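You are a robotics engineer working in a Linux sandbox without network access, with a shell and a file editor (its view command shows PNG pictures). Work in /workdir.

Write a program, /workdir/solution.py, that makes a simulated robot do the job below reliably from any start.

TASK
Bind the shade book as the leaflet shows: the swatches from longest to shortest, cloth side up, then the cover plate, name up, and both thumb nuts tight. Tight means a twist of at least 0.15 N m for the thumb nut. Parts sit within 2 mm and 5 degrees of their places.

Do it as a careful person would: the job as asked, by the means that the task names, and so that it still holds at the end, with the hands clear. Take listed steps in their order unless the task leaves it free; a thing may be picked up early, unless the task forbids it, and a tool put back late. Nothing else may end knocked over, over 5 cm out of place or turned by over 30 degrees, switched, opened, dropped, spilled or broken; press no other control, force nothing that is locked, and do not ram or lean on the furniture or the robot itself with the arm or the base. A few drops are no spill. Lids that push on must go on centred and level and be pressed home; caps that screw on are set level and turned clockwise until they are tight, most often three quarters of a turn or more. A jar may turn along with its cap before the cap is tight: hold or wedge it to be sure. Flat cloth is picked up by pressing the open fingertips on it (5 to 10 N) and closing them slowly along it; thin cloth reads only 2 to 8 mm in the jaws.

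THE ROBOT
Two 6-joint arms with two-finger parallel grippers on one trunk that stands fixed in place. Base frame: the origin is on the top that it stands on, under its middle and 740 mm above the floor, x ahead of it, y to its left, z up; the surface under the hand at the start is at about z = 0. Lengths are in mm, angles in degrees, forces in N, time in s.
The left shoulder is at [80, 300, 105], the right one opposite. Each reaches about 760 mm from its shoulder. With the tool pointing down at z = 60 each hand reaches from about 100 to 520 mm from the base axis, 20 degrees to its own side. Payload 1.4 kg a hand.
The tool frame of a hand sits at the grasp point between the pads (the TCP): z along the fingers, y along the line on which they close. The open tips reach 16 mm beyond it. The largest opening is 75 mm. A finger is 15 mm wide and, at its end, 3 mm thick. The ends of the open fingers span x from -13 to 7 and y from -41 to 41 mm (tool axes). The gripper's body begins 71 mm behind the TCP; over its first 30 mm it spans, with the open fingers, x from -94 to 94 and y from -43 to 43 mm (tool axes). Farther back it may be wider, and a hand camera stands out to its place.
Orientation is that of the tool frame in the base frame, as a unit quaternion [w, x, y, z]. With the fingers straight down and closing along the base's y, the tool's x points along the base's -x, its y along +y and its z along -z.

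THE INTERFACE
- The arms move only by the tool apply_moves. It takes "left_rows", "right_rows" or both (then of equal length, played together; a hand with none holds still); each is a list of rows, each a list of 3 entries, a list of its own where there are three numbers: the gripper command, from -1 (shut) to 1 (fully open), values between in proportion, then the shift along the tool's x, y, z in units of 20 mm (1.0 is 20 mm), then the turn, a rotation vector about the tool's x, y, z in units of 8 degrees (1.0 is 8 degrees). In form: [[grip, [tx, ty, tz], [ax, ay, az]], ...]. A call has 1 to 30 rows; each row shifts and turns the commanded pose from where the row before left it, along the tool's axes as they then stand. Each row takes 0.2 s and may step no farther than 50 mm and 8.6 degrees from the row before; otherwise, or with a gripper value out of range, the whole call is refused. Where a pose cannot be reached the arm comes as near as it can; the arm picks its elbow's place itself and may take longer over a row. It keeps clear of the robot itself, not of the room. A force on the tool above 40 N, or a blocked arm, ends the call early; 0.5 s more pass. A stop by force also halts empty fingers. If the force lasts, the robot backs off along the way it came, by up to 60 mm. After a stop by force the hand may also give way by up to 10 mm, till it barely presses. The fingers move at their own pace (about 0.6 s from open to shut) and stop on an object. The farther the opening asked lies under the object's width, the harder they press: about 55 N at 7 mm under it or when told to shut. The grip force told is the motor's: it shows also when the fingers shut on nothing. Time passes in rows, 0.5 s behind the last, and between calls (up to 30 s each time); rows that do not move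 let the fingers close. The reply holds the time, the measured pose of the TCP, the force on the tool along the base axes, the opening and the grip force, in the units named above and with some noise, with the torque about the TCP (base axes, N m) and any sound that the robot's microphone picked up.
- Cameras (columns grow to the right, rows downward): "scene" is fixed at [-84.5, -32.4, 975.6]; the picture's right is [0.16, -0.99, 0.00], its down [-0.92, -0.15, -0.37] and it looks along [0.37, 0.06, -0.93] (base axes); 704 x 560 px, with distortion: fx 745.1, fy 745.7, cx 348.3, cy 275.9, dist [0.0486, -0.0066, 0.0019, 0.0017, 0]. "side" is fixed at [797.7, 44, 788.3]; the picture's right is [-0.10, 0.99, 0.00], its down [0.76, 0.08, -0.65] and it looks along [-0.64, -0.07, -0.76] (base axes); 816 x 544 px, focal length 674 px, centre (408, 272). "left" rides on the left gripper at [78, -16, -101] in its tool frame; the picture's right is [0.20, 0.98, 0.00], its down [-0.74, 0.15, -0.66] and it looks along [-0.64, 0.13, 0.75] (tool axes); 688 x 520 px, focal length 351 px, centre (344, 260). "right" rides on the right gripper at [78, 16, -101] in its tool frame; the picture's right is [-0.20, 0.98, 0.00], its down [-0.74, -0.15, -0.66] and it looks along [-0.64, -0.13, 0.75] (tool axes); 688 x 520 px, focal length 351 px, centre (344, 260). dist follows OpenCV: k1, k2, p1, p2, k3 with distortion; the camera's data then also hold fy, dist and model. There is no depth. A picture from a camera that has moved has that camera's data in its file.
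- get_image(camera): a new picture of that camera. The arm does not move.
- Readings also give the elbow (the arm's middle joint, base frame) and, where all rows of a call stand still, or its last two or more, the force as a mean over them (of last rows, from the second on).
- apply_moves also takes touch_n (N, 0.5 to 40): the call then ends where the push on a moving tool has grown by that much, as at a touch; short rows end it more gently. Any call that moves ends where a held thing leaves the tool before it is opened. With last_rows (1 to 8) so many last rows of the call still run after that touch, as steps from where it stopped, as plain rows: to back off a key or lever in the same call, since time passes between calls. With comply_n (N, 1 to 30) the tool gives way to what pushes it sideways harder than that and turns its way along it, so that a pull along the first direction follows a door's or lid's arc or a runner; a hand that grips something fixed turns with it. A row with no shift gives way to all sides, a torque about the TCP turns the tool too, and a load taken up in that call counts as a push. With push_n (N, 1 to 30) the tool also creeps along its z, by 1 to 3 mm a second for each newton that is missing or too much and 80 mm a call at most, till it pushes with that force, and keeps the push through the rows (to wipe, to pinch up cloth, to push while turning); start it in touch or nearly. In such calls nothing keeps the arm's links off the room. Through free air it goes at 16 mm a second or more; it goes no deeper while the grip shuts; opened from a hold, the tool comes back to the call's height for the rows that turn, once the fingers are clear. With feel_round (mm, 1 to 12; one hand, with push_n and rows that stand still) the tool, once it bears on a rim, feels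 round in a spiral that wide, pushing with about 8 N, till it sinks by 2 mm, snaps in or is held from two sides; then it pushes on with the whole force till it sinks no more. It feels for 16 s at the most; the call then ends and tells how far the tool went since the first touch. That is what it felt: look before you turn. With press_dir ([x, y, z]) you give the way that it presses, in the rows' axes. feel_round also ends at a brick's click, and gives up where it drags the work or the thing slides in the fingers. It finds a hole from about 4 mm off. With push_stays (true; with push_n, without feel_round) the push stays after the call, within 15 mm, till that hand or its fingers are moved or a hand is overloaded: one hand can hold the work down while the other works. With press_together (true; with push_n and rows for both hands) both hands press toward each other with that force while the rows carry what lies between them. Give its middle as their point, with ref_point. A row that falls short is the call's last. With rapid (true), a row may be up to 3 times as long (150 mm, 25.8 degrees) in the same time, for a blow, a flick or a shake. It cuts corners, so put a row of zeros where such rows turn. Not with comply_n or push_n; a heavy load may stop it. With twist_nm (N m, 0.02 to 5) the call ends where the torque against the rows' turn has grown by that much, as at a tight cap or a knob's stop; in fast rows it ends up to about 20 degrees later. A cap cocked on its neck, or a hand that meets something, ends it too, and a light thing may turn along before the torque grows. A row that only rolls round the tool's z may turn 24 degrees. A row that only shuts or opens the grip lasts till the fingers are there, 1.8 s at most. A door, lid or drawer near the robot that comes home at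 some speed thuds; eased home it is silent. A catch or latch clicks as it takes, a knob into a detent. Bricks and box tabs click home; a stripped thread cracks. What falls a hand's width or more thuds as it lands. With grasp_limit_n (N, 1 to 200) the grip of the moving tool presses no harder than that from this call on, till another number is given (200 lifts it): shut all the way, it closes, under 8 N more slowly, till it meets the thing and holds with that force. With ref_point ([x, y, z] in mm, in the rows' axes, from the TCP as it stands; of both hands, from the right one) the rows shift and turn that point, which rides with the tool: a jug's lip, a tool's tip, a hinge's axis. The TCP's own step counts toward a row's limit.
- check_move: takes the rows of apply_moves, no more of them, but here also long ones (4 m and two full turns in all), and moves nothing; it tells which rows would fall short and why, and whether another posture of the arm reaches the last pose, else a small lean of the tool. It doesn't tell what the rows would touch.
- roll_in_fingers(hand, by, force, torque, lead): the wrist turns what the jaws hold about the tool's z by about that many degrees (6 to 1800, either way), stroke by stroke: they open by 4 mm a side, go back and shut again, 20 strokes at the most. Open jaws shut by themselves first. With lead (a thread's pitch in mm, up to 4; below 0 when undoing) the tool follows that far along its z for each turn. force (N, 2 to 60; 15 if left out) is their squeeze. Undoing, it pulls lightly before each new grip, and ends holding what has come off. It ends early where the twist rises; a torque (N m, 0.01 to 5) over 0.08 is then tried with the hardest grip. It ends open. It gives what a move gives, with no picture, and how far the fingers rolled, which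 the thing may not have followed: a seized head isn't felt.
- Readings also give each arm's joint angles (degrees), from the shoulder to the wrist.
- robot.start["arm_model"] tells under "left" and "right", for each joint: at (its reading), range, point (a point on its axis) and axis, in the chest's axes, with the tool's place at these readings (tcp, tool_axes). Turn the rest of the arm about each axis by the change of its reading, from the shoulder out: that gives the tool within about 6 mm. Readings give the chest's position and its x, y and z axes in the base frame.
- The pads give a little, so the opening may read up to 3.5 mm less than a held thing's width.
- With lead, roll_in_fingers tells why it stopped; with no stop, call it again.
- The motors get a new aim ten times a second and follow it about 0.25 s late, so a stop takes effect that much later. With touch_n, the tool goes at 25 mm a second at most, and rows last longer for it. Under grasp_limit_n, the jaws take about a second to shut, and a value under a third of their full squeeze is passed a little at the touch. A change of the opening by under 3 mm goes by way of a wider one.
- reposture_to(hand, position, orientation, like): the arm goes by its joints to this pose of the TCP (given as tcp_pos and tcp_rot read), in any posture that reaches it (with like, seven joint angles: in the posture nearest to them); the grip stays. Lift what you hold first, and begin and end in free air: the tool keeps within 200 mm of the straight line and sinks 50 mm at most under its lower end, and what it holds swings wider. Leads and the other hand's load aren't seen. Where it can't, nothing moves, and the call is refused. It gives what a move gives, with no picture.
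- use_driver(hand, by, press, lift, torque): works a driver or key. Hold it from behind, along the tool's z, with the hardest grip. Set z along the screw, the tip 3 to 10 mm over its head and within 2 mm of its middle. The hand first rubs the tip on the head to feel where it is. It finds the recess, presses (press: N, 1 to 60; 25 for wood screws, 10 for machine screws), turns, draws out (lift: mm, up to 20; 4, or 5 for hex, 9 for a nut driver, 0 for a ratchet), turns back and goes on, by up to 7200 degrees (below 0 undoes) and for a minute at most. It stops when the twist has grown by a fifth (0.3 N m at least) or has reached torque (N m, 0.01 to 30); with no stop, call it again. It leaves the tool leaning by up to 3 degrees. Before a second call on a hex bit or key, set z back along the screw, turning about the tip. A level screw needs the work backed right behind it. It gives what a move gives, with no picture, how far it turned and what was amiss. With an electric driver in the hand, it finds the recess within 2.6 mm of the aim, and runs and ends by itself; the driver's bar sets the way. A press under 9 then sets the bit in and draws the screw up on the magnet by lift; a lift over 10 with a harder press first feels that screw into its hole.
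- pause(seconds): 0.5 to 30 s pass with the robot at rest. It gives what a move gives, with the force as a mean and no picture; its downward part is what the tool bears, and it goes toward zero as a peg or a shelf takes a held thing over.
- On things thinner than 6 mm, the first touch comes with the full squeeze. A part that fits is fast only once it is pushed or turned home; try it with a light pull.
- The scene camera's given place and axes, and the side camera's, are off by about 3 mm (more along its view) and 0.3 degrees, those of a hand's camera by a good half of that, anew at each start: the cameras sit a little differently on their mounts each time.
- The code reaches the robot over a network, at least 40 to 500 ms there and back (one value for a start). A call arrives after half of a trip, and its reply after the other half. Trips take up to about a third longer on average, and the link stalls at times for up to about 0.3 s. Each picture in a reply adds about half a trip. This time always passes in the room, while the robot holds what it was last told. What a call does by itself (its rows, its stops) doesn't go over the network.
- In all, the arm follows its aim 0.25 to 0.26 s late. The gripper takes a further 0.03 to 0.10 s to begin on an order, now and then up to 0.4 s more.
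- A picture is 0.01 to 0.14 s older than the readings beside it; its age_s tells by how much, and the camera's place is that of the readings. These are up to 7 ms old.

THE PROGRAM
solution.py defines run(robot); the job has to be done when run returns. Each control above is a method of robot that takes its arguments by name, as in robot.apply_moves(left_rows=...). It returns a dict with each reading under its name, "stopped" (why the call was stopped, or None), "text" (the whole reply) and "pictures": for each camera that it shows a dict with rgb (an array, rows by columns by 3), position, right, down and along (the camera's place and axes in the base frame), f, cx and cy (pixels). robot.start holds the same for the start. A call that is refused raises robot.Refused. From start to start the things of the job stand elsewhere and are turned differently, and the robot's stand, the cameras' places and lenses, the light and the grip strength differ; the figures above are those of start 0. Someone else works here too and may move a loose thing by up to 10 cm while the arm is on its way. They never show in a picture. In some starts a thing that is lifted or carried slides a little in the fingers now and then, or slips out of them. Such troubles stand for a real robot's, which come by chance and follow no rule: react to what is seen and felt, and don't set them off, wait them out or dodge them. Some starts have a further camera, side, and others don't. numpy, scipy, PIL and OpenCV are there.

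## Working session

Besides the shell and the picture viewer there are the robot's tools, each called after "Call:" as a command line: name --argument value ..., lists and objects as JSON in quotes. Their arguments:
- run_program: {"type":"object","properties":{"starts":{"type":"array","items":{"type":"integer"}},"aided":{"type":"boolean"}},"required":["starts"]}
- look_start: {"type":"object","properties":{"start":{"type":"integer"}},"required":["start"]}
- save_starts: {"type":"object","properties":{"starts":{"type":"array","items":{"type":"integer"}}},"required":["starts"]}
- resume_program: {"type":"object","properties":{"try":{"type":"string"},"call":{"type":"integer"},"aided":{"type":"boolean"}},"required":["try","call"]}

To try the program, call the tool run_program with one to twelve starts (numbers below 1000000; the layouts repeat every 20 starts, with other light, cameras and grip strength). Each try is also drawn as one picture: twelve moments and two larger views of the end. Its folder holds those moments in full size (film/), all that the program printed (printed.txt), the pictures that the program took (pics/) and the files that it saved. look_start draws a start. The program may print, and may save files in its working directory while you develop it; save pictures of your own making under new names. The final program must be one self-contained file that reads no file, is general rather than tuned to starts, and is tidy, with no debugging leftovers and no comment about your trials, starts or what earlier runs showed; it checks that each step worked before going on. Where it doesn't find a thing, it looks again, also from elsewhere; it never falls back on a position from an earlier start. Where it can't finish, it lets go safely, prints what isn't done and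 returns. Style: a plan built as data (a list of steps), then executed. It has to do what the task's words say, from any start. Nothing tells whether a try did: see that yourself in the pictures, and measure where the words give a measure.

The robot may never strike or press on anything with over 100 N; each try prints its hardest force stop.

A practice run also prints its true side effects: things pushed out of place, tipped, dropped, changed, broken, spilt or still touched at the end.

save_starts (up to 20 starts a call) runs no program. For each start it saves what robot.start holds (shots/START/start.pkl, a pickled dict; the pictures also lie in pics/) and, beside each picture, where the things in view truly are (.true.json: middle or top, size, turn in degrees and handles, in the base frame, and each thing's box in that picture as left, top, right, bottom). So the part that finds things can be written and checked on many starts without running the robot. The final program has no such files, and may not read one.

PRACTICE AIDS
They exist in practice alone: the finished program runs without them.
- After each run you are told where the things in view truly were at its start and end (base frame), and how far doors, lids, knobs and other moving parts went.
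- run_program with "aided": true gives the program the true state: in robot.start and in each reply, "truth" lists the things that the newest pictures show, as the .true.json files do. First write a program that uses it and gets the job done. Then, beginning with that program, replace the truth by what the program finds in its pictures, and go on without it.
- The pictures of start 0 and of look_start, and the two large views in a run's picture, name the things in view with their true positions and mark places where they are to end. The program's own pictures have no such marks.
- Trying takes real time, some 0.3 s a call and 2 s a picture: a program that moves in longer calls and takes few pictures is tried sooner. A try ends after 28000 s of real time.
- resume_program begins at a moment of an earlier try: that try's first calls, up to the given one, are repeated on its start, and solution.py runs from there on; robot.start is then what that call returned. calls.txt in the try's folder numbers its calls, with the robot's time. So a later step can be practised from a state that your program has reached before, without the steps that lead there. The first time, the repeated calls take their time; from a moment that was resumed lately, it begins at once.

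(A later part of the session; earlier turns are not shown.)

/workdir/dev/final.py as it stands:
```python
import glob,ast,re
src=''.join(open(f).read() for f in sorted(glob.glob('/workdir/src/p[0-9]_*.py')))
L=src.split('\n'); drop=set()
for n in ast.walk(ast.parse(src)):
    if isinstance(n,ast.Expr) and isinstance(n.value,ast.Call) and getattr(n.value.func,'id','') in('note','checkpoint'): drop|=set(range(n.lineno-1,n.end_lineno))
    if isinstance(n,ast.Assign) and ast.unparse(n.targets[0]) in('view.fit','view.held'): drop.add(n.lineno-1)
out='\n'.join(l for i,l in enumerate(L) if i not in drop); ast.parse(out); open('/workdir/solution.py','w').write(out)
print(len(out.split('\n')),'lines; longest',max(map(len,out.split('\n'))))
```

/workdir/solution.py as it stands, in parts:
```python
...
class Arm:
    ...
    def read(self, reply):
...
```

Call:
run_program --starts '[142,143,144,145,146,147,148,149,154,156,158,159]'

```text
start 142: the program ran to its end; ended at 977 s after 479 calls; force stops 0; side effects: none; picture: runs/029_start142/film.png
truly, at the start (base frame, mm): blue swatch middle [337.0, -110.0, 22.0], turned -90.0 degrees; red swatch middle [348.0, 360.0, 22.0], turned -90.0 degrees; green swatch middle [359.0, 180.0, 22.0], turned -90.0 degrees; black swatch middle [405.0, 270.0, 22.0], turned -90.0 degrees; yellow swatch middle [416.0, -20.0, 22.0], turned -90.0 degrees; pink swatch middle [256.0, -20.0, 22.0], turned -90.0 degrees; teal swatch middle [247.0, 270.0, 22.0], turned -90.0 degrees; cover plate middle [424.0, -200.0, 22.0], turned -90.0 degrees; thumb nut middle [401.0, -294.0, 7.0], turned 12.0 degrees; thumb nut middle [254.0, -276.0, 7.0], turned -8.0 degrees; shade book back middle [335.0, 80.0, 34.0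], turned -90.0 degrees; shade book board middle [340.0, 80.0, 10.0], turned -90.0 degrees; shade book leaflet middle [623.0, 84.0, 133.0], turned -90.0 degrees
truly, at the end (base frame, mm): blue swatch middle [337.0, 81.0, 24.0], turned -91.0 degrees; red swatch middle [348.0, 81.0, 27.0], turned -91.0 degrees; green swatch middle [359.0, 80.0, 30.0], turned -91.0 degrees; black swatch middle [370.0, 80.0, 33.0], turned -91.0 degrees; yellow swatch middle [381.0, 80.0, 36.0], turned -91.0 degrees; pink swatch middle [392.0, 80.0, 39.0], turned -91.0 degrees; teal swatch middle [403.0, 80.0, 42.0], turned -91.0 degrees; cover plate middle [414.0, 79.0, 46.0], turned -90.0 degrees; thumb nut middle [388.0, 79.0, 55.0], turned -38.0 degrees; thumb nut middle [440.0, 79.0, 55.0], turned -93.0 degrees; shade book back middle [335.0, 80.0, 34.0], turned -91.0 degrees; shade book board middle [340.0, 80.0, 10.0], turned -90.0 degrees
The book is bound and both nuts are tight.

start 143: the program ran to its end; ended at 1049 s after 515 calls; force stops 0; side effects: none; picture: runs/029_start143/film.png
truly, at the start (base frame, mm): blue swatch middle [337.0, -210.0, 22.0], turned -90.0 degrees; red swatch middle [348.0, 260.0, 22.0], turned -90.0 degrees; green swatch middle [359.0, 80.0, 22.0], turned -90.0 degrees; black swatch middle [405.0, 170.0, 22.0], turned -90.0 degrees; yellow swatch middle [416.0, -120.0, 22.0], turned -90.0 degrees; pink swatch middle [256.0, -120.0, 22.0], turned -90.0 degrees; teal swatch middle [247.0, 170.0, 22.0], turned -90.0 degrees; cover plate middle [424.0, -300.0, 22.0], turned -90.0 degrees; thumb nut middle [197.0, -362.0, 9.0], turned -28.0 degrees; thumb nut middle [334.0, -397.0, 7.0], turned -140.0 degrees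; shade book back middle [335.0, -20.0, 34.0], turned -90.0 degrees; shade book board middle [340.0, -20.0, 10.0], turned -90.0 degrees; shade book leaflet middle [619.0, -48.0, 133.0], turned -90.0 degrees
truly, at the end (base frame, mm): blue swatch middle [337.0, -20.0, 24.0], turned -90.0 degrees; red swatch middle [348.0, -20.0, 27.0], turned -91.0 degrees; green swatch middle [359.0, -20.0, 30.0], turned -90.0 degrees; black swatch middle [370.0, -20.0, 33.0], turned -91.0 degrees; yellow swatch middle [381.0, -20.0, 36.0], turned -91.0 degrees; pink swatch middle [392.0, -20.0, 39.0], turned -91.0 degrees; teal swatch middle [403.0, -20.0, 42.0], turned -91.0 degrees; cover plate middle [414.0, -20.0, 46.0], turned -89.0 degrees; thumb nut middle [440.0, -21.0, 55.0], turned 4.0 degrees; thumb nut middle [388.0, -20.0, 55.0], turned -172.0 degrees; shade book back middle [335.0, -20.0, 34.0], turned -90.0 degrees
bind black - stopped in row 18 (left hand): the held thing left the tool; the commanded pose is now the measured one
The book is bound and both nuts are tight.

start 144: the program ran to its end; ended at 989 s after 448 calls; force stops 0; side effects: none; picture: runs/029_start144/film.png
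truly, at the start (base frame, mm): blue swatch middle [337.0, -210.0, 22.0], turned -90.0 degrees; red swatch middle [348.0, 260.0, 22.0], turned -90.0 degrees; green swatch middle [359.0, 80.0, 22.0], turned -90.0 degrees; black swatch middle [405.0, 170.0, 22.0], turned -90.0 degrees; yellow swatch middle [416.0, -120.0, 22.0], turned -90.0 degrees; pink swatch middle [256.0, -120.0, 22.0], turned -90.0 degrees; teal swatch middle [247.0, 170.0, 22.0], turned -90.0 degrees; cover plate middle [424.0, -300.0, 22.0], turned -90.0 degrees; thumb nut middle [182.0, -365.0, 7.0], turned -58.0 degrees; thumb nut middle [279.0, -370.0, 7.0], turned -141.0 degrees; shade book back middle [335.0, -20.0, 34.0], turned -90.0 degrees; shade book board middle [340.0, -20.0, 10.0], turned -90.0 degrees; shade book leaflet middle [623.0, -19.0, 133.0], turned -90.0 degrees
truly, at the end (base frame, mm): blue swatch middle [336.0, -21.0, 24.0], turned -90.0 degrees; red swatch middle [347.0, -20.0, 27.0], turned -91.0 degrees; green swatch middle [358.0, -20.0, 30.0], turned -91.0 degrees; black swatch middle [369.0, -20.0, 33.0], turned -91.0 degrees; yellow swatch middle [380.0, -20.0, 36.0], turned -91.0 degrees; pink swatch middle [391.0, -21.0, 39.0], turned -91.0 degrees; teal swatch middle [402.0, -21.0, 42.0], turned -91.0 degrees; cover plate middle [413.0, -21.0, 46.0], turned -90.0 degrees; thumb nut middle [387.0, -21.0, 55.0], turned -38.0 degrees; thumb nut middle [439.0, -21.0, 55.0], turned -126.0 degrees
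The book is bound and both nuts are tight.

start 145: the program ran to its end; ended at 1043 s after 485 calls; force stops 0; side effects: none; picture: runs/029_start145/film.png
truly, at the start (base frame, mm): blue swatch middle [337.0, -110.0, 22.0], turned -90.0 degrees; red swatch middle [348.0, 360.0, 22.0], turned -90.0 degrees; green swatch middle [359.0, 180.0, 22.0], turned -90.0 degrees; black swatch middle [405.0, 270.0, 22.0], turned -90.0 degrees; yellow swatch middle [416.0, -20.0, 22.0], turned -90.0 degrees; pink swatch middle [256.0, -20.0, 22.0], turned -90.0 degrees; teal swatch middle [247.0, 270.0, 22.0], turned -90.0 degrees; cover plate middle [424.0, -200.0, 22.0], turned -90.0 degrees; thumb nut middle [161.0, -198.0, 7.0], turned 123.0 degrees; thumb nut middle [158.0, -257.0, 7.0], turned -28.0 degrees; shade book back middle [335.0, 80.0, 34.0], turned -90.0 degrees; shade book board middle [340.0, 80.0, 10.0], turned -90.0 degrees; shade book leaflet middle [615.0, 80.0, 133.0], turned -90.0 degrees
truly, at the end (base frame, mm): blue swatch middle [336.0, 80.0, 24.0], turned -91.0 degrees; red swatch middle [347.0, 80.0, 27.0], turned -91.0 degrees; green swatch middle [359.0, 79.0, 30.0], turned -90.0 degrees; black swatch middle [370.0, 79.0, 33.0], turned -90.0 degrees; yellow swatch middle [380.0, 79.0, 36.0], turned -90.0 degrees; pink swatch middle [391.0, 79.0, 39.0], turned -91.0 degrees; teal swatch middle [402.0, 79.0, 42.0], turned -91.0 degrees; cover plate middle [413.0, 80.0, 46.0], turned -90.0 degrees; thumb nut middle [439.0, 79.0, 55.0], turned 27.0 degrees; thumb nut middle [387.0, 79.0, 55.0], turned -119.0 degrees; shade book back middle [334.0, 80.0, 34.0], turned -91.0 degrees; shade book board middle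 [340.0, 80.0, 10.0], turned -90.0 degrees
The book is bound and both nuts are tight.

start 146: the program ran to its end; ended at 1041 s after 475 calls; force stops 0; side effects: none; picture: runs/029_start146/film.png
truly, at the start (base frame, mm): blue swatch middle [337.0, -210.0, 22.0], turned -90.0 degrees; red swatch middle [348.0, 260.0, 22.0], turned -90.0 degrees; green swatch middle [359.0, 80.0, 22.0], turned -90.0 degrees; black swatch middle [405.0, 170.0, 22.0], turned -90.0 degrees; yellow swatch middle [416.0, -120.0, 22.0], turned -90.0 degrees; pink swatch middle [256.0, -120.0, 22.0], turned -90.0 degrees; teal swatch middle [247.0, 170.0, 22.0], turned -90.0 degrees; cover plate middle [424.0, -300.0, 22.0], turned -90.0 degrees; thumb nut middle [208.0, -395.0, 7.0], turned -106.0 degrees; thumb nut middle [154.0, -143.0, 7.0], turned 4.0 degrees; shade book back middle [335.0, -20.0, 34.0], turned -90.0 degrees; shade book board middle [340.0, -20.0, 10.0], turned -90.0 degrees; shade book leaflet middle [615.0, -20.0, 133.0], turned -90.0 degrees
truly, at the end (base frame, mm): blue swatch middle [336.0, -20.0, 24.0], turned -91.0 degrees; red swatch middle [347.0, -19.0, 27.0], turned -91.0 degrees; green swatch middle [358.0, -20.0, 30.0], turned -91.0 degrees; black swatch middle [369.0, -20.0, 33.0], turned -91.0 degrees; yellow swatch middle [380.0, -20.0, 36.0], turned -91.0 degrees; pink swatch middle [391.0, -21.0, 39.0], turned -91.0 degrees; teal swatch middle [402.0, -21.0, 42.0], turned -91.0 degrees; cover plate middle [413.0, -21.0, 46.0], turned -90.0 degrees; thumb nut middle [387.0, -21.0, 55.0], turned -98.0 degrees; thumb nut middle [439.0, -21.0, 55.0], turned -86.0 degrees; shade book back middle [334.0, -20.0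, 34.0], turned -91.0 degrees
The book is bound and both nuts are tight.

start 147: the program ran to its end; ended at 1069 s after 519 calls; force stops 0; side effects: none; picture: runs/029_start147/film.png
truly, at the start (base frame, mm): blue swatch middle [337.0, -160.0, 22.0], turned -90.0 degrees; red swatch middle [348.0, 310.0, 22.0], turned -90.0 degrees; green swatch middle [359.0, 130.0, 22.0], turned -90.0 degrees; black swatch middle [405.0, 220.0, 22.0], turned -90.0 degrees; yellow swatch middle [416.0, -70.0, 22.0], turned -90.0 degrees; pink swatch middle [256.0, -70.0, 22.0], turned -90.0 degrees; teal swatch middle [247.0, 220.0, 22.0], turned -90.0 degrees; cover plate middle [424.0, -250.0, 22.0], turned -90.0 degrees; thumb nut middle [164.0, -6.0, 12.0], turned 89.0 degrees; thumb nut middle [211.0, -223.0, 18.0], turned 87.0 degrees; shade book back middle [335.0, 30.0, 34.0], turned -90.0 degrees; shade book board middle [340.0, 30.0, 10.0], turned -90.0 degrees; shade book leaflet middle [616.0, 34.0, 133.0], turned -90.0 degrees
truly, at the end (base frame, mm): blue swatch middle [337.0, 30.0, 24.0], turned -91.0 degrees; red swatch middle [348.0, 30.0, 27.0], turned -90.0 degrees; green swatch middle [359.0, 30.0, 30.0], turned -90.0 degrees; black swatch middle [370.0, 30.0, 33.0], turned -91.0 degrees; yellow swatch middle [381.0, 30.0, 36.0], turned -91.0 degrees; pink swatch middle [392.0, 30.0, 39.0], turned -90.0 degrees; teal swatch middle [403.0, 30.0, 42.0], turned -91.0 degrees; cover plate middle [414.0, 29.0, 46.0], turned -90.0 degrees; thumb nut middle [388.0, 29.0, 55.0], turned -172.0 degrees; thumb nut middle [440.0, 29.0, 55.0], turned 21.0 degrees; shade book back middle [335.0, 30.0, 34.0], turned -91.0 degrees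; shade book board middle [340.0, 30.0, 10.0], turned -90.0 degrees
The book is bound and both nuts are tight.

start 148: the program ran to its end; ended at 1037 s after 468 calls; force stops 0; side effects: none; picture: runs/029_start148/film.png
truly, at the start (base frame, mm): blue swatch middle [337.0, -110.0, 22.0], turned -90.0 degrees; red swatch middle [348.0, 360.0, 22.0], turned -90.0 degrees; green swatch middle [359.0, 180.0, 22.0], turned -90.0 degrees; black swatch middle [405.0, 270.0, 22.0], turned -90.0 degrees; yellow swatch middle [416.0, -20.0, 22.0], turned -90.0 degrees; pink swatch middle [256.0, -20.0, 22.0], turned -90.0 degrees; teal swatch middle [247.0, 270.0, 22.0], turned -90.0 degrees; cover plate middle [424.0, -200.0, 22.0], turned -90.0 degrees; thumb nut middle [258.0, -219.0, 18.0], turned 36.0 degrees; thumb nut middle [317.0, -268.0, 7.0], turned 34.0 degrees; shade book back middle [335.0, 80.0, 34.0], turned -90.0 degrees; shade book board middle [340.0, 80.0, 10.0], turned -90.0 degrees; shade book leaflet middle [615.0, 80.0, 133.0], turned -90.0 degrees
truly, at the end (base frame, mm): blue swatch middle [335.0, 80.0, 24.0], turned -91.0 degrees; red swatch middle [346.0, 80.0, 27.0], turned -91.0 degrees; green swatch middle [358.0, 80.0, 30.0], turned -91.0 degrees; black swatch middle [368.0, 80.0, 33.0], turned -91.0 degrees; yellow swatch middle [379.0, 79.0, 36.0], turned -90.0 degrees; pink swatch middle [390.0, 80.0, 39.0], turned -91.0 degrees; teal swatch middle [401.0, 80.0, 42.0], turned -91.0 degrees; cover plate middle [412.0, 79.0, 46.0], turned -91.0 degrees; thumb nut middle [439.0, 79.0, 55.0], turned -46.0 degrees; thumb nut middle [387.0, 80.0, 55.0], turned -113.0 degrees; shade book back middle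 [334.0, 80.0, 34.0], turned -90.0 degrees; shade book board middle [340.0, 80.0, 10.0], turned -90.0 degrees
The book is bound and both nuts are tight.

start 149: the program ran to its end; ended at 1257 s after 495 calls; force stops 0; side effects: none; picture: runs/029_start149/film.png
truly, at the start (base frame, mm): blue swatch middle [337.0, -210.0, 22.0], turned -90.0 degrees; red swatch middle [348.0, 260.0, 22.0], turned -90.0 degrees; green swatch middle [359.0, 80.0, 22.0], turned -90.0 degrees; black swatch middle [405.0, 170.0, 22.0], turned -90.0 degrees; yellow swatch middle [416.0, -120.0, 22.0], turned -90.0 degrees; pink swatch middle [256.0, -120.0, 22.0], turned -90.0 degrees; teal swatch middle [247.0, 170.0, 22.0], turned -90.0 degrees; cover plate middle [424.0, -300.0, 22.0], turned -90.0 degrees; thumb nut middle [165.0, -54.0, 7.0], turned 68.0 degrees; thumb nut middle [273.0, -385.0, 7.0], turned 94.0 degrees; shade book back middle [335.0, -20.0, 34.0], turned -90.0 degrees; shade book board middle [340.0, -20.0, 10.0], turned -90.0 degrees; shade book leaflet middle [613.0, -18.0, 133.0], turned -90.0 degrees
truly, at the end (base frame, mm): blue swatch middle [338.0, -19.0, 24.0], turned -90.0 degrees; red swatch middle [349.0, -19.0, 27.0], turned -91.0 degrees; green swatch middle [360.0, -19.0, 30.0], turned -91.0 degrees; black swatch middle [371.0, -19.0, 33.0], turned -91.0 degrees; yellow swatch middle [382.0, -19.0, 36.0], turned -91.0 degrees; pink swatch middle [393.0, -20.0, 39.0], turned -91.0 degrees; teal swatch middle [404.0, -20.0, 42.0], turned -91.0 degrees; cover plate middle [415.0, -20.0, 46.0], turned -89.0 degrees; thumb nut middle [389.0, -20.0, 55.0], turned 102.0 degrees; thumb nut middle [441.0, -20.0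, 55.0], turned 45.0 degrees; shade book back middle [336.0, -20.0, 34.0], turned -90.0 degrees; shade book board middle [340.0, -20.0, 10.0], turned -90.0 degrees
bind green - stopped in row 8 (left hand): the held thing left the tool; the commanded pose is now the measured one
The book is bound and both nuts are tight.

start 154: the program ran to its end; ended at 1149 s after 494 calls; force stops 0; side effects: none; picture: runs/029_start154/film.png
truly, at the start (base frame, mm): blue swatch middle [337.0, -210.0, 22.0], turned -90.0 degrees; red swatch middle [348.0, 260.0, 22.0], turned -90.0 degrees; green swatch middle [359.0, 80.0, 22.0], turned -90.0 degrees; black swatch middle [405.0, 170.0, 22.0], turned -90.0 degrees; yellow swatch middle [416.0, -120.0, 22.0], turned -90.0 degrees; pink swatch middle [256.0, -120.0, 22.0], turned -90.0 degrees; teal swatch middle [247.0, 170.0, 22.0], turned -90.0 degrees; cover plate middle [424.0, -300.0, 22.0], turned -90.0 degrees; thumb nut middle [220.0, -396.0, 7.0], turned 100.0 degrees; thumb nut middle [151.0, -304.0, 7.0], turned 89.0 degrees; shade book back middle [335.0, -20.0, 34.0], turned -90.0 degrees; shade book board middle [340.0, -20.0, 10.0], turned -90.0 degrees; shade book leaflet middle [615.0, -20.0, 133.0], turned -90.0 degrees
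truly, at the end (base frame, mm): blue swatch middle [338.0, -20.0, 24.0], turned -90.0 degrees; red swatch middle [349.0, -20.0, 27.0], turned -90.0 degrees; green swatch middle [360.0, -20.0, 30.0], turned -91.0 degrees; black swatch middle [371.0, -20.0, 33.0], turned -91.0 degrees; yellow swatch middle [382.0, -20.0, 36.0], turned -91.0 degrees; pink swatch middle [393.0, -21.0, 39.0], turned -91.0 degrees; teal swatch middle [404.0, -21.0, 42.0], turned -91.0 degrees; cover plate middle [416.0, -21.0, 46.0], turned -90.0 degrees; thumb nut middle [441.0, -21.0, 55.0], turned 91.0 degrees; thumb nut middle [389.0, -21.0, 55.0], turned 50.0 degrees; shade book back middle [336.0, -20.0, 34.0], turned -91.0 degrees
The book is bound and both nuts are tight.

start 156: the program ran to its end; ended at 1042 s after 518 calls; force stops 0; side effects: none; picture: runs/029_start156/film.png
truly, at the start (base frame, mm): blue swatch middle [337.0, -160.0, 22.0], turned -90.0 degrees; red swatch middle [348.0, 310.0, 22.0], turned -90.0 degrees; green swatch middle [359.0, 130.0, 22.0], turned -90.0 degrees; black swatch middle [405.0, 220.0, 22.0], turned -90.0 degrees; yellow swatch middle [416.0, -70.0, 22.0], turned -90.0 degrees; pink swatch middle [256.0, -70.0, 22.0], turned -90.0 degrees; teal swatch middle [247.0, 220.0, 22.0], turned -90.0 degrees; cover plate middle [424.0, -250.0, 22.0], turned -90.0 degrees; thumb nut middle [339.0, -244.0, 18.0], turned -115.0 degrees; thumb nut middle [249.0, -310.0, 9.0], turned -70.0 degrees; shade book back middle [335.0, 30.0, 34.0], turned -90.0 degrees; shade book board middle [340.0, 30.0, 10.0], turned -90.0 degrees; shade book leaflet middle [616.0, 22.0, 133.0], turned -89.0 degrees
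truly, at the end (base frame, mm): blue swatch middle [336.0, 30.0, 24.0], turned -90.0 degrees; red swatch middle [346.0, 31.0, 27.0], turned -90.0 degrees; green swatch middle [357.0, 31.0, 30.0], turned -91.0 degrees; black swatch middle [369.0, 31.0, 33.0], turned -91.0 degrees; yellow swatch middle [379.0, 30.0, 36.0], turned -91.0 degrees; pink swatch middle [391.0, 30.0, 39.0], turned -91.0 degrees; teal swatch middle [402.0, 30.0, 42.0], turned -90.0 degrees; cover plate middle [412.0, 30.0, 46.0], turned -90.0 degrees; thumb nut middle [439.0, 30.0, 55.0], turned 158.0 degrees; thumb nut middle [387.0, 30.0, 55.0], turned 147.0 degrees; shade book back middle [334.0, 30.0, 34.0], turned -90.0 degrees; shade book board middle [340.0, 30.0, 10.0], turned -90.0 degrees
The book is bound and both nuts are tight.

start 158: the program ran to its end; ended at 1078 s after 506 calls; force stops 0; side effects: none; picture: runs/029_start158/film.png
truly, at the start (base frame, mm): blue swatch middle [337.0, -210.0, 22.0], turned -90.0 degrees; red swatch middle [348.0, 260.0, 22.0], turned -90.0 degrees; green swatch middle [359.0, 80.0, 22.0], turned -90.0 degrees; black swatch middle [405.0, 170.0, 22.0], turned -90.0 degrees; yellow swatch middle [416.0, -120.0, 22.0], turned -90.0 degrees; pink swatch middle [256.0, -120.0, 22.0], turned -90.0 degrees; teal swatch middle [247.0, 170.0, 22.0], turned -90.0 degrees; cover plate middle [424.0, -300.0, 22.0], turned -90.0 degrees; thumb nut middle [171.0, -375.0, 7.0], turned -158.0 degrees; thumb nut middle [475.0, -362.0, 9.0], turned -55.0 degrees; shade book back middle [335.0, -20.0, 34.0], turned -90.0 degrees; shade book board middle [340.0, -20.0, 10.0], turned -90.0 degrees; shade book leaflet middle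 [618.0, -25.0, 133.0], turned -89.0 degrees
truly, at the end (base frame, mm): blue swatch middle [338.0, -21.0, 24.0], turned -90.0 degrees; red swatch middle [349.0, -20.0, 27.0], turned -91.0 degrees; green swatch middle [360.0, -20.0, 30.0], turned -91.0 degrees; black swatch middle [371.0, -20.0, 33.0], turned -91.0 degrees; yellow swatch middle [382.0, -21.0, 36.0], turned -91.0 degrees; pink swatch middle [393.0, -20.0, 39.0], turned -90.0 degrees; teal swatch middle [404.0, -20.0, 42.0], turned -90.0 degrees; cover plate middle [415.0, -21.0, 46.0], turned -90.0 degrees; thumb nut middle [390.0, -21.0, 55.0], turned -137.0 degrees; thumb nut middle [442.0, -21.0, 55.0], turned -41.0 degrees; shade book back middle [337.0, -20.0, 34.0], turned -91.0 degrees; shade book board middle [340.0, -20.0, 10.0], turned -90.0 degrees
fasten far - stopped in row 18 (right hand): the held thing left the tool; the commanded pose is now the measured one
The book is bound and both nuts are tight.

start 159: the program ran to its end; ended at 1079 s after 491 calls; force stops 0; side effects: none; picture: runs/029_start159/film.png
truly, at the start (base frame, mm): blue swatch middle [337.0, -110.0, 22.0], turned -90.0 degrees; red swatch middle [348.0, 360.0, 22.0], turned -90.0 degrees; green swatch middle [359.0, 180.0, 22.0], turned -90.0 degrees; black swatch middle [405.0, 270.0, 22.0], turned -90.0 degrees; yellow swatch middle [416.0, -20.0, 22.0], turned -90.0 degrees; pink swatch middle [256.0, -20.0, 22.0], turned -90.0 degrees; teal swatch middle [247.0, 270.0, 22.0], turned -90.0 degrees; cover plate middle [424.0, -200.0, 22.0], turned -90.0 degrees; thumb nut middle [185.0, -214.0, 18.0], turned 94.0 degrees; thumb nut middle [315.0, -259.0, 11.0], turned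 28.0 degrees; shade book back middle [335.0, 80.0, 34.0], turned -90.0 degrees; shade book board middle [340.0, 80.0, 10.0], turned -90.0 degrees; shade book leaflet middle [625.0, 75.0, 133.0], turned -90.0 degrees
truly, at the end (base frame, mm): blue swatch middle [335.0, 79.0, 24.0], turned -90.0 degrees; red swatch middle [346.0, 79.0, 27.0], turned -90.0 degrees; green swatch middle [357.0, 80.0, 30.0], turned -91.0 degrees; black swatch middle [368.0, 80.0, 33.0], turned -91.0 degrees; yellow swatch middle [379.0, 80.0, 36.0], turned -91.0 degrees; pink swatch middle [390.0, 80.0, 39.0], turned -91.0 degrees; teal swatch middle [401.0, 80.0, 42.0], turned -91.0 degrees; cover plate middle [413.0, 80.0, 46.0], turned -91.0 degrees; thumb nut middle [439.0, 79.0, 55.0], turned 30.0 degrees; thumb nut middle [387.0, 79.0, 55.0], turned -158.0 degrees; shade book back middle [334.0, 80.0, 34.0], turned -91.0 degrees; shade book board middle [340.0, 80.0, 10.0], turned -90.0 degrees
The book is bound and both nuts are tight.
```

```bash
cd /workdir; for d in runs/029_*; do echo == $d; grep -v "CHECK " $d/out.txt | grep -E "as before|TROUBLE|UNSURE" | cut -c1-150; grep -v "CHECK " $d/out.txt | awk '/stroke/{a=b; b=$3"/"$4} /CHECKPOINT.*(fasten|retighten)/{printf "%s %s | ", a, b} END{print ""}'; done
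```

```text
== runs/029_start142
2159.76/0.24 2188.71/0.45 | 2157.72/0.17 2200.46/0.48 | 2200.46/0.48 2216.12/0.43 | 
== runs/029_start143
[85|p17|147s] TROUBLE bind ('black',) stopped in row 18 (left hand): the held thing left the tool; the commanded pose is now the measured one
[270|p50|441s]   look r UNSURE [ 212.3 -369.    76.4] d [-0.1  0.6 -0.4] [ 0. -0. -0.] sd [1.19 0.35 0.69] boa17/34
2154.08/0.17 2197.37/0.39 | 2157.79/0.18 2198.72/0.48 | 2198.72/0.48 2224.93/0.39 | 
== runs/029_start144
[321|p49|654s]   look r UNSURE [ 204.3 -367.4   76.9] d [-0.   0.3 -0. ] [ 0. -0.  0.] sd [1.06 0.34 1.  ] boa12/26
2157.84/0.2 2195.17/0.47 | 2227.79/0.25 2254.83/0.48 | 2254.83/0.48 2222.69/0.37 | 
== runs/029_start145
[329|p47|674s]   look r UNSURE [ 184.6 -248.1   69.5] d [-0.1  1.2 -0.1] [ 0.1  0.  -0.1] sd [1.1  0.38 1.06] boa15/32
[343|p48|694s]   look r UNSURE [ 145.1 -261.7   52.8] d [-0.1  0.9 -0.2] [ 0.1 -0.  -0. ] sd [1.15 0.43 1.16] boa3/20
[348|p49|701s]   look r UNSURE [ 148.6 -261.2   34.4] d [0. 0. 0.] [ 0.  0. -0.] sd [1.2  1.22 1.18] boa0/15 held 0.77 [-7.1 -0.1  9.1] -22.7 gap 22.0
2156.44/0.23 2188.65/0.26 | 2152.93/0.15 2199.39/0.45 | 2199.39/0.45 2216.49/0.34 | 
== runs/029_start146
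2157.07/0.17 2200.65/0.39 | 2156.87/0.17 2199.39/0.46 | 2199.39/0.46 2228.23/0.36 | 
== runs/029_start147
[358|p51|695s]   as before 0.18 [254.03 -73.16  25.47] 44.45
[364|p52|712s]   as before 0.83 [248.02 -68.89  19.28] 0.81
2155.15/0.16 2200.33/0.38 | 2157.98/0.14 2206.45/0.48 | 2206.45/0.48 2227.88/0.4 | 
== runs/029_start148
2194.6/0.23 2224.53/0.55 | 2209.54/0.31 2236.19/0.49 | 2236.19/0.49 2250.87/0.52 | 
== runs/029_start149
[71|p13|148s] TROUBLE bind ('green',) stopped in row 8 (left hand): the held thing left the tool; the commanded pose is now the measured one
[369|p54|877s]   look l UNSURE [170.8 -57.4  50.3] d [-0.4 -0.5  0.3] [-0.1  0.  -0. ] sd [0.5  0.28 0.85] boa11/75 blu4/18
[374|p55|886s]   look l UNSURE [169.  -58.5  29.5] d [-0.5 -0.5  0.5] [-0.1 -0.  -0. ] sd [0.47 0.25 0.69] boa12/70 blu4/20 held 0.92 [-3.3 -0.1  8.2]
2155.36/0.18 2196.52/0.41 | 2224.52/0.26 2250.98/0.56 | 2250.98/0.56 2224.31/0.34 | 
== runs/029_start154
2191.83/0.25 2218.34/0.48 | 2211.1/0.26 2238.66/0.35 | 2238.66/0.35 2246.34/0.32 | 
== runs/029_start156
[373|p51|702s]   as before 0.7 [ 248.07 -315.33   11.12] 29.38
[388|p54|726s]   as before 0.74 [259.98 -78.04  18.6 ] 0.39
2158.41/0.18 2199.71/0.43 | 2213.83/0.45 2240.35/0.5 | 2240.35/0.5 2227.42/0.39 | 
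== runs/029_start158
[221|p40|381s] TROUBLE fasten ('far',) stopped in row 18 (right hand): the held thing left the tool; the commanded pose is now the measured one
[360|p54|723s]   look r UNSURE [ 179.1 -392.9   77.2] d [ 0.1 -1.   0.1] [-0.1  0.   0. ] sd [0.98 0.36 1.01] boa5/17
2162.83/0.18 2204.48/0.39 | 2160.3/0.14 2208.79/0.59 | 2208.79/0.59 2232.24/0.29 | 
== runs/029_start159
[341|p51|707s]   look r UNSURE [ 321.2 -280.6   48.3] d [0.9 1.7 1.1] [ 0.1 -0.  -0.1] sd [0.7  0.26 0.92] boa35/90
[341|p51|707s]   as before 0.25 [ 312.68 -260.73   12.6 ] 85.14
2158.42/0.28 2186.68/0.28 | 2187.12/0.35 2213.04/0.34 | 2213.04/0.34 2213.82/0.39 | 
```

View /workdir/runs/029_start158/film.png

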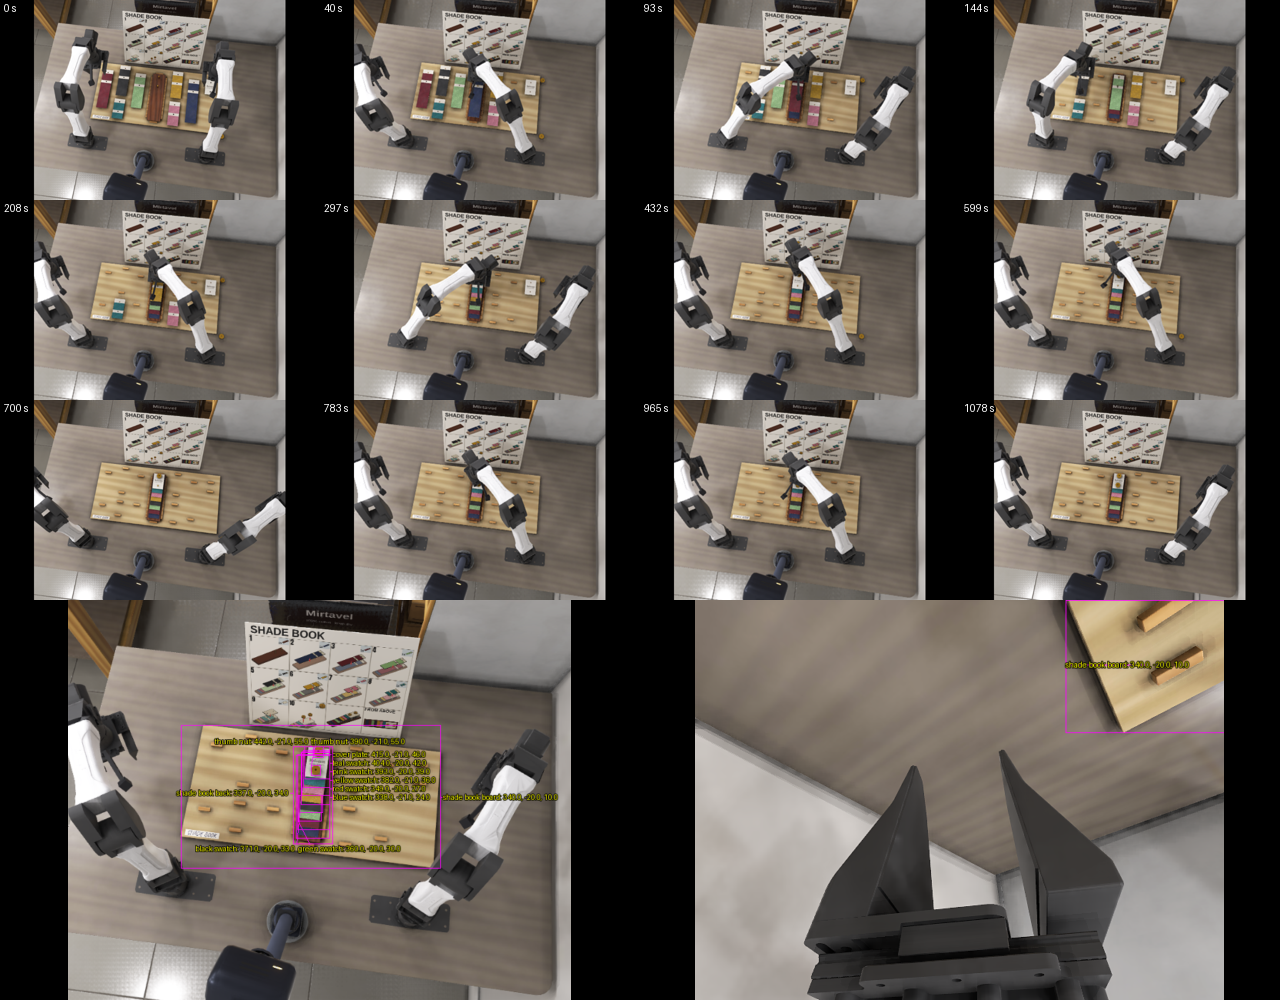

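```bash
cd /workdir; python3 dev/final.py; cat > dev/lint.py <<'E'
import ast,re,collections
src=open('/workdir/solution.py').read(); T=ast.parse(src)
loads=collections.Counter(n.id for n in ast.walk(T) if isinstance(n,ast.Name) and isinstance(n.ctx,ast.Load))
aloads=collections.Counter(n.attr for n in ast.walk(T) if isinstance(n,ast.Attribute) and isinstance(n.ctx,ast.Load))
for n in T.body:
    names=[]
    if isinstance(n,(ast.Import,ast.ImportFrom)): names=[(a.asname or a.name) for a in n.names]
    elif isinstance(n,(ast.FunctionDef,ast.ClassDef)): names=[n.name]
    elif isinstance(n,ast.Assign): names=[x.id for t in n.targets for x in ast.walk(t) if isinstance(x,ast.Name)]
    for x in names:
        if not loads[x] and x!='run': print('unused global',x,n.lineno)
    if isinstance(n,ast.ClassDef):
        for m in n.body:
            if isinstance(m,ast.FunctionDef) and not m.name.startswith('__') and not aloads[m.name]: print('unused method',n.name,m.name)
            if isinstance(m,ast.Assign):
                for t in m.targets:
                    if not aloads[t.id] and not loads[t.id]: print('unused class attr',t.id)
for n in ast.walk(T):
    if isinstance(n,ast.Attribute) and isinstance(n.ctx,ast.Store) and not aloads[n.attr]: print('unused attr',n.attr,n.lineno)
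    if isinstance(n,ast.FunctionDef):
        L={x.id for x in ast.walk(n) if isinstance(x,ast.Name) and isinstance(x.ctx,ast.Load)}
        for x in ast.walk(n):
            if isinstance(x,ast.Name) and isinstance(x.ctx,ast.Store) and x.id not in L and x.id!='_': print('unused local',n.name,x.id,x.lineno)
        for a in n.args.args+n.args.kwonlyargs:
            if a.arg not in L and a.arg!='self': print('unused arg',n.name,a.arg,n.lineno)
import builtins
defined={x.id for x in ast.walk(T) if isinstance(x,ast.Name) and isinstance(x.ctx,ast.Store)}|{x.arg for x in ast.walk(T) if isinstance(x,ast.arg)}|{x.name for x in ast.walk(T) if isinstance(x,(ast.FunctionDef,ast.ClassDef,ast.ExceptHandler))}|{(a.asname or a.name) for x in ast.walk(T) if isinstance(x,(ast.Import,ast.ImportFrom)) for a in x.names}|set(dir(builtins))
print('undefined',[x for x in loads if x not in defined])
print('suspect',[(i+1,l.strip()[:80]) for i,l in enumerate(src.split('\n')) if re.search(r'open\(|pickle|truth|note\(|debug|TODO|start \d|trial run|earlier',l)])
print('long',sum(len(l)>130 for l in src.split('\n')))
E
python3 dev/lint.py; grep -n "#" solution.py | cut -c1-170
```

```text
1935 lines; longest 138
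unused local find size 1621
undefined []
suspect []
long 16
18:# The plates in binding order, with their lengths. A plate's frame lies on its top face, midway between
19:# the holes, with x toward the head end; the back's frame lies likewise between the posts. A nut's frame
20:# lies in the middle of its head, with z away from the collar. The board's frame lies in the middle of its top.
26:# The board's fittings: a cradle for the back, and a pair of risers for each plate.
30:WALL = 640.0  # the table ends at a wall, this far to the right of the board's middle
188:# ---------------------------------------------------------------- seeing
190:# Each surface's log(R/G), log(B/G) and log brightness, and how far these spread.
202:GLARE = 5.45  # the log brightness from which colours fade to white
274:# An edge point is a row: place, direction, way to the inside, inside colour, outside colour, and whether
275:# it counts only as an outline (where the face below it is turned away from the camera).
678:# ---------------------------------------------------------------- moving
680:FRICTION = np.radians([0.45, 1.4, 0.9, 0.95, 0.9, 0.75])  # how far each joint trails its command
682:SELF_ROOM = 18.0  # what the hand keeps from the robot itself where it can
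683:HAND_RADIUS, WRIST_RADIUS = 125.0, 75.0  # what the hand's axis and the arm's joints keep from the wall
742:        self.wall = -abs(self.chain.foot[1]) - 2 * HAND_RADIUS  # taken to be close until the board is found
1015:# ---------------------------------------------------------------- the scene
1019:NUT_PINCH = np.array([-1.5, 0.0, 10.5])  # where a nut's head sits between the pads
1021:ARM_BEARINGS = (30, 50, 5)  # where the arms are parked for one look of the scene camera after another
1283:# ---------------------------------------------------------------- the plates
1286:EASY = 140.0  # a grasp that costs less is tried before the plate is dragged to a better place
1543:# ---------------------------------------------------------------- the nuts
1545:TIGHT = 0.25  # N m beyond the arm's friction, which leaves a margin over the 0.15 that are asked for
1546:BEARING, SEATED, JAMMED = 0.08, 0.35, 0.65  # N m: the nut meets the cover; a long stroke is broken off; a short one is
1547:TWIST_PER_DEGREE = 0.005  # how fast the twist grows once a nut bears on the cover
1550:ASKEW = 7.0  # a nut that meets the pads at a greater angle stays cocked between them
1551:LEANS = (-44.0, 48.0)  # how far the hand can lean either way with its fingertips on the board
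1876:# ---------------------------------------------------------------- the plan
```

```bash
cd /workdir/src; grep -n '.\{131,\}' p?_*.py | grep -v "note(" | cut -c1-200; python3 -c "import numpy as np; print(np.__version__, np.linalg.LinAlgError.__mro__)"
```

```text
p2_vision.py:72:        return within & ((self.free & where)[np.clip(u[..., 1], 0, h - 1).astype(int), np.clip(u[..., 0], 0, w - 1).astype(int)] > 0)
p2_vision.py:153:        return carry(self.T, [(x, y, -self.thickness) for x in np.linspace(self.tail, HEAD, 29) for y in np.linspace(-27, 27, 13)])
p3_arm.py:33:        return np.c_[J, J[:, 1] * (1.25 * elbow + 1.9 * wrist - 7), J[:, 2] * (1.9 * (wrist - elbow) - 4.5), world, kept * np.eye(6)]
p3_arm.py:106:        """Whether the arm reaches T with its elbow well bent, clear of the wall, and with this much room from the robot itself."""
p3_arm.py:115:        balls = np.array([(74, -17 * self.sign, -116, 46)] + [(x, side * y, z, radius) for side in (-1, 1) for x, y, z, radius in (
p3_arm.py:119:        boxes = ((X - points[0] * [1, 1, 0], (12, 85, 48)), ((X - points[1]) @ turret + [22, 0, 14], (33, 18, 25)), (X, (35, 35, 900)),
p3_arm.py:233:            way.append(self.kept_clear(between, q, min(SELF_ROOM, self.self_room(a) + 100 * k, self.self_room(b) + 100 * (1 - k)) - 1))
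p4_job.py:58:        return (room((points[near] + shifts[:, None]).reshape(-1, 3), others).reshape(len(shifts), -1) - margins[near]).min(1).squeeze()
p5_plates.py:73:                plate.T = raised(plate.T, next((dz for dz in range(5) if room(plate.underside() + UP * dz, below).min() > -0.7), 0))
p5_plates.py:90:            free = scene.hand_room(plate.T @ plate_hold(plate, x, 0, lean, 0), plate.width + 1, plate, np.outer(-unders, plate.T[:3, 2]))
p6_nuts.py:45:            point = points[(room(points - UP * NUT_BOTTOM, [scene.fixtures, scene.board, scene.back, *scene.stack]) < 0.5).argmax()]
p6_nuts.py:49:                    and all(np.linalg.norm(np.cross(self.tip(post) - view.eye, ray)) > (17 if post in scene.mounted else 8 * (size < 250))
p6_nuts.py:134:                        yield (100 * regrips + 1.5 * (left - 45 * (regrips - 1)) * (0 < regrips < 3) + 1.5 * skew + 0.5 * abs(bank)
p6_nuts.py:231:        for lean, spot, turn in itertools.product(np.clip(upright, *LEANS) * np.array([1, 0.92, 0.8, 0.5]), spots, (0, -45, 45, -85, 85)):
p6_nuts.py:297:                                        - 0.05 * np.linalg.norm(self.tip(post)[:2] - s[0][0].chain.foot) + 10 * (not s[0][0].parked))
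p6_nuts.py:309:                arm.swivel(point + arm.bias * [0.5, 0.5, 1], NUT_PINCH, lean, start, start - turn, 0, slack=np.inf, twist_nm=limit)
2.3.5 (<class 'numpy.linalg.LinAlgError'>, <class 'ValueError'>, <class 'Exception'>, <class 'BaseException'>, <class 'object'>)
```

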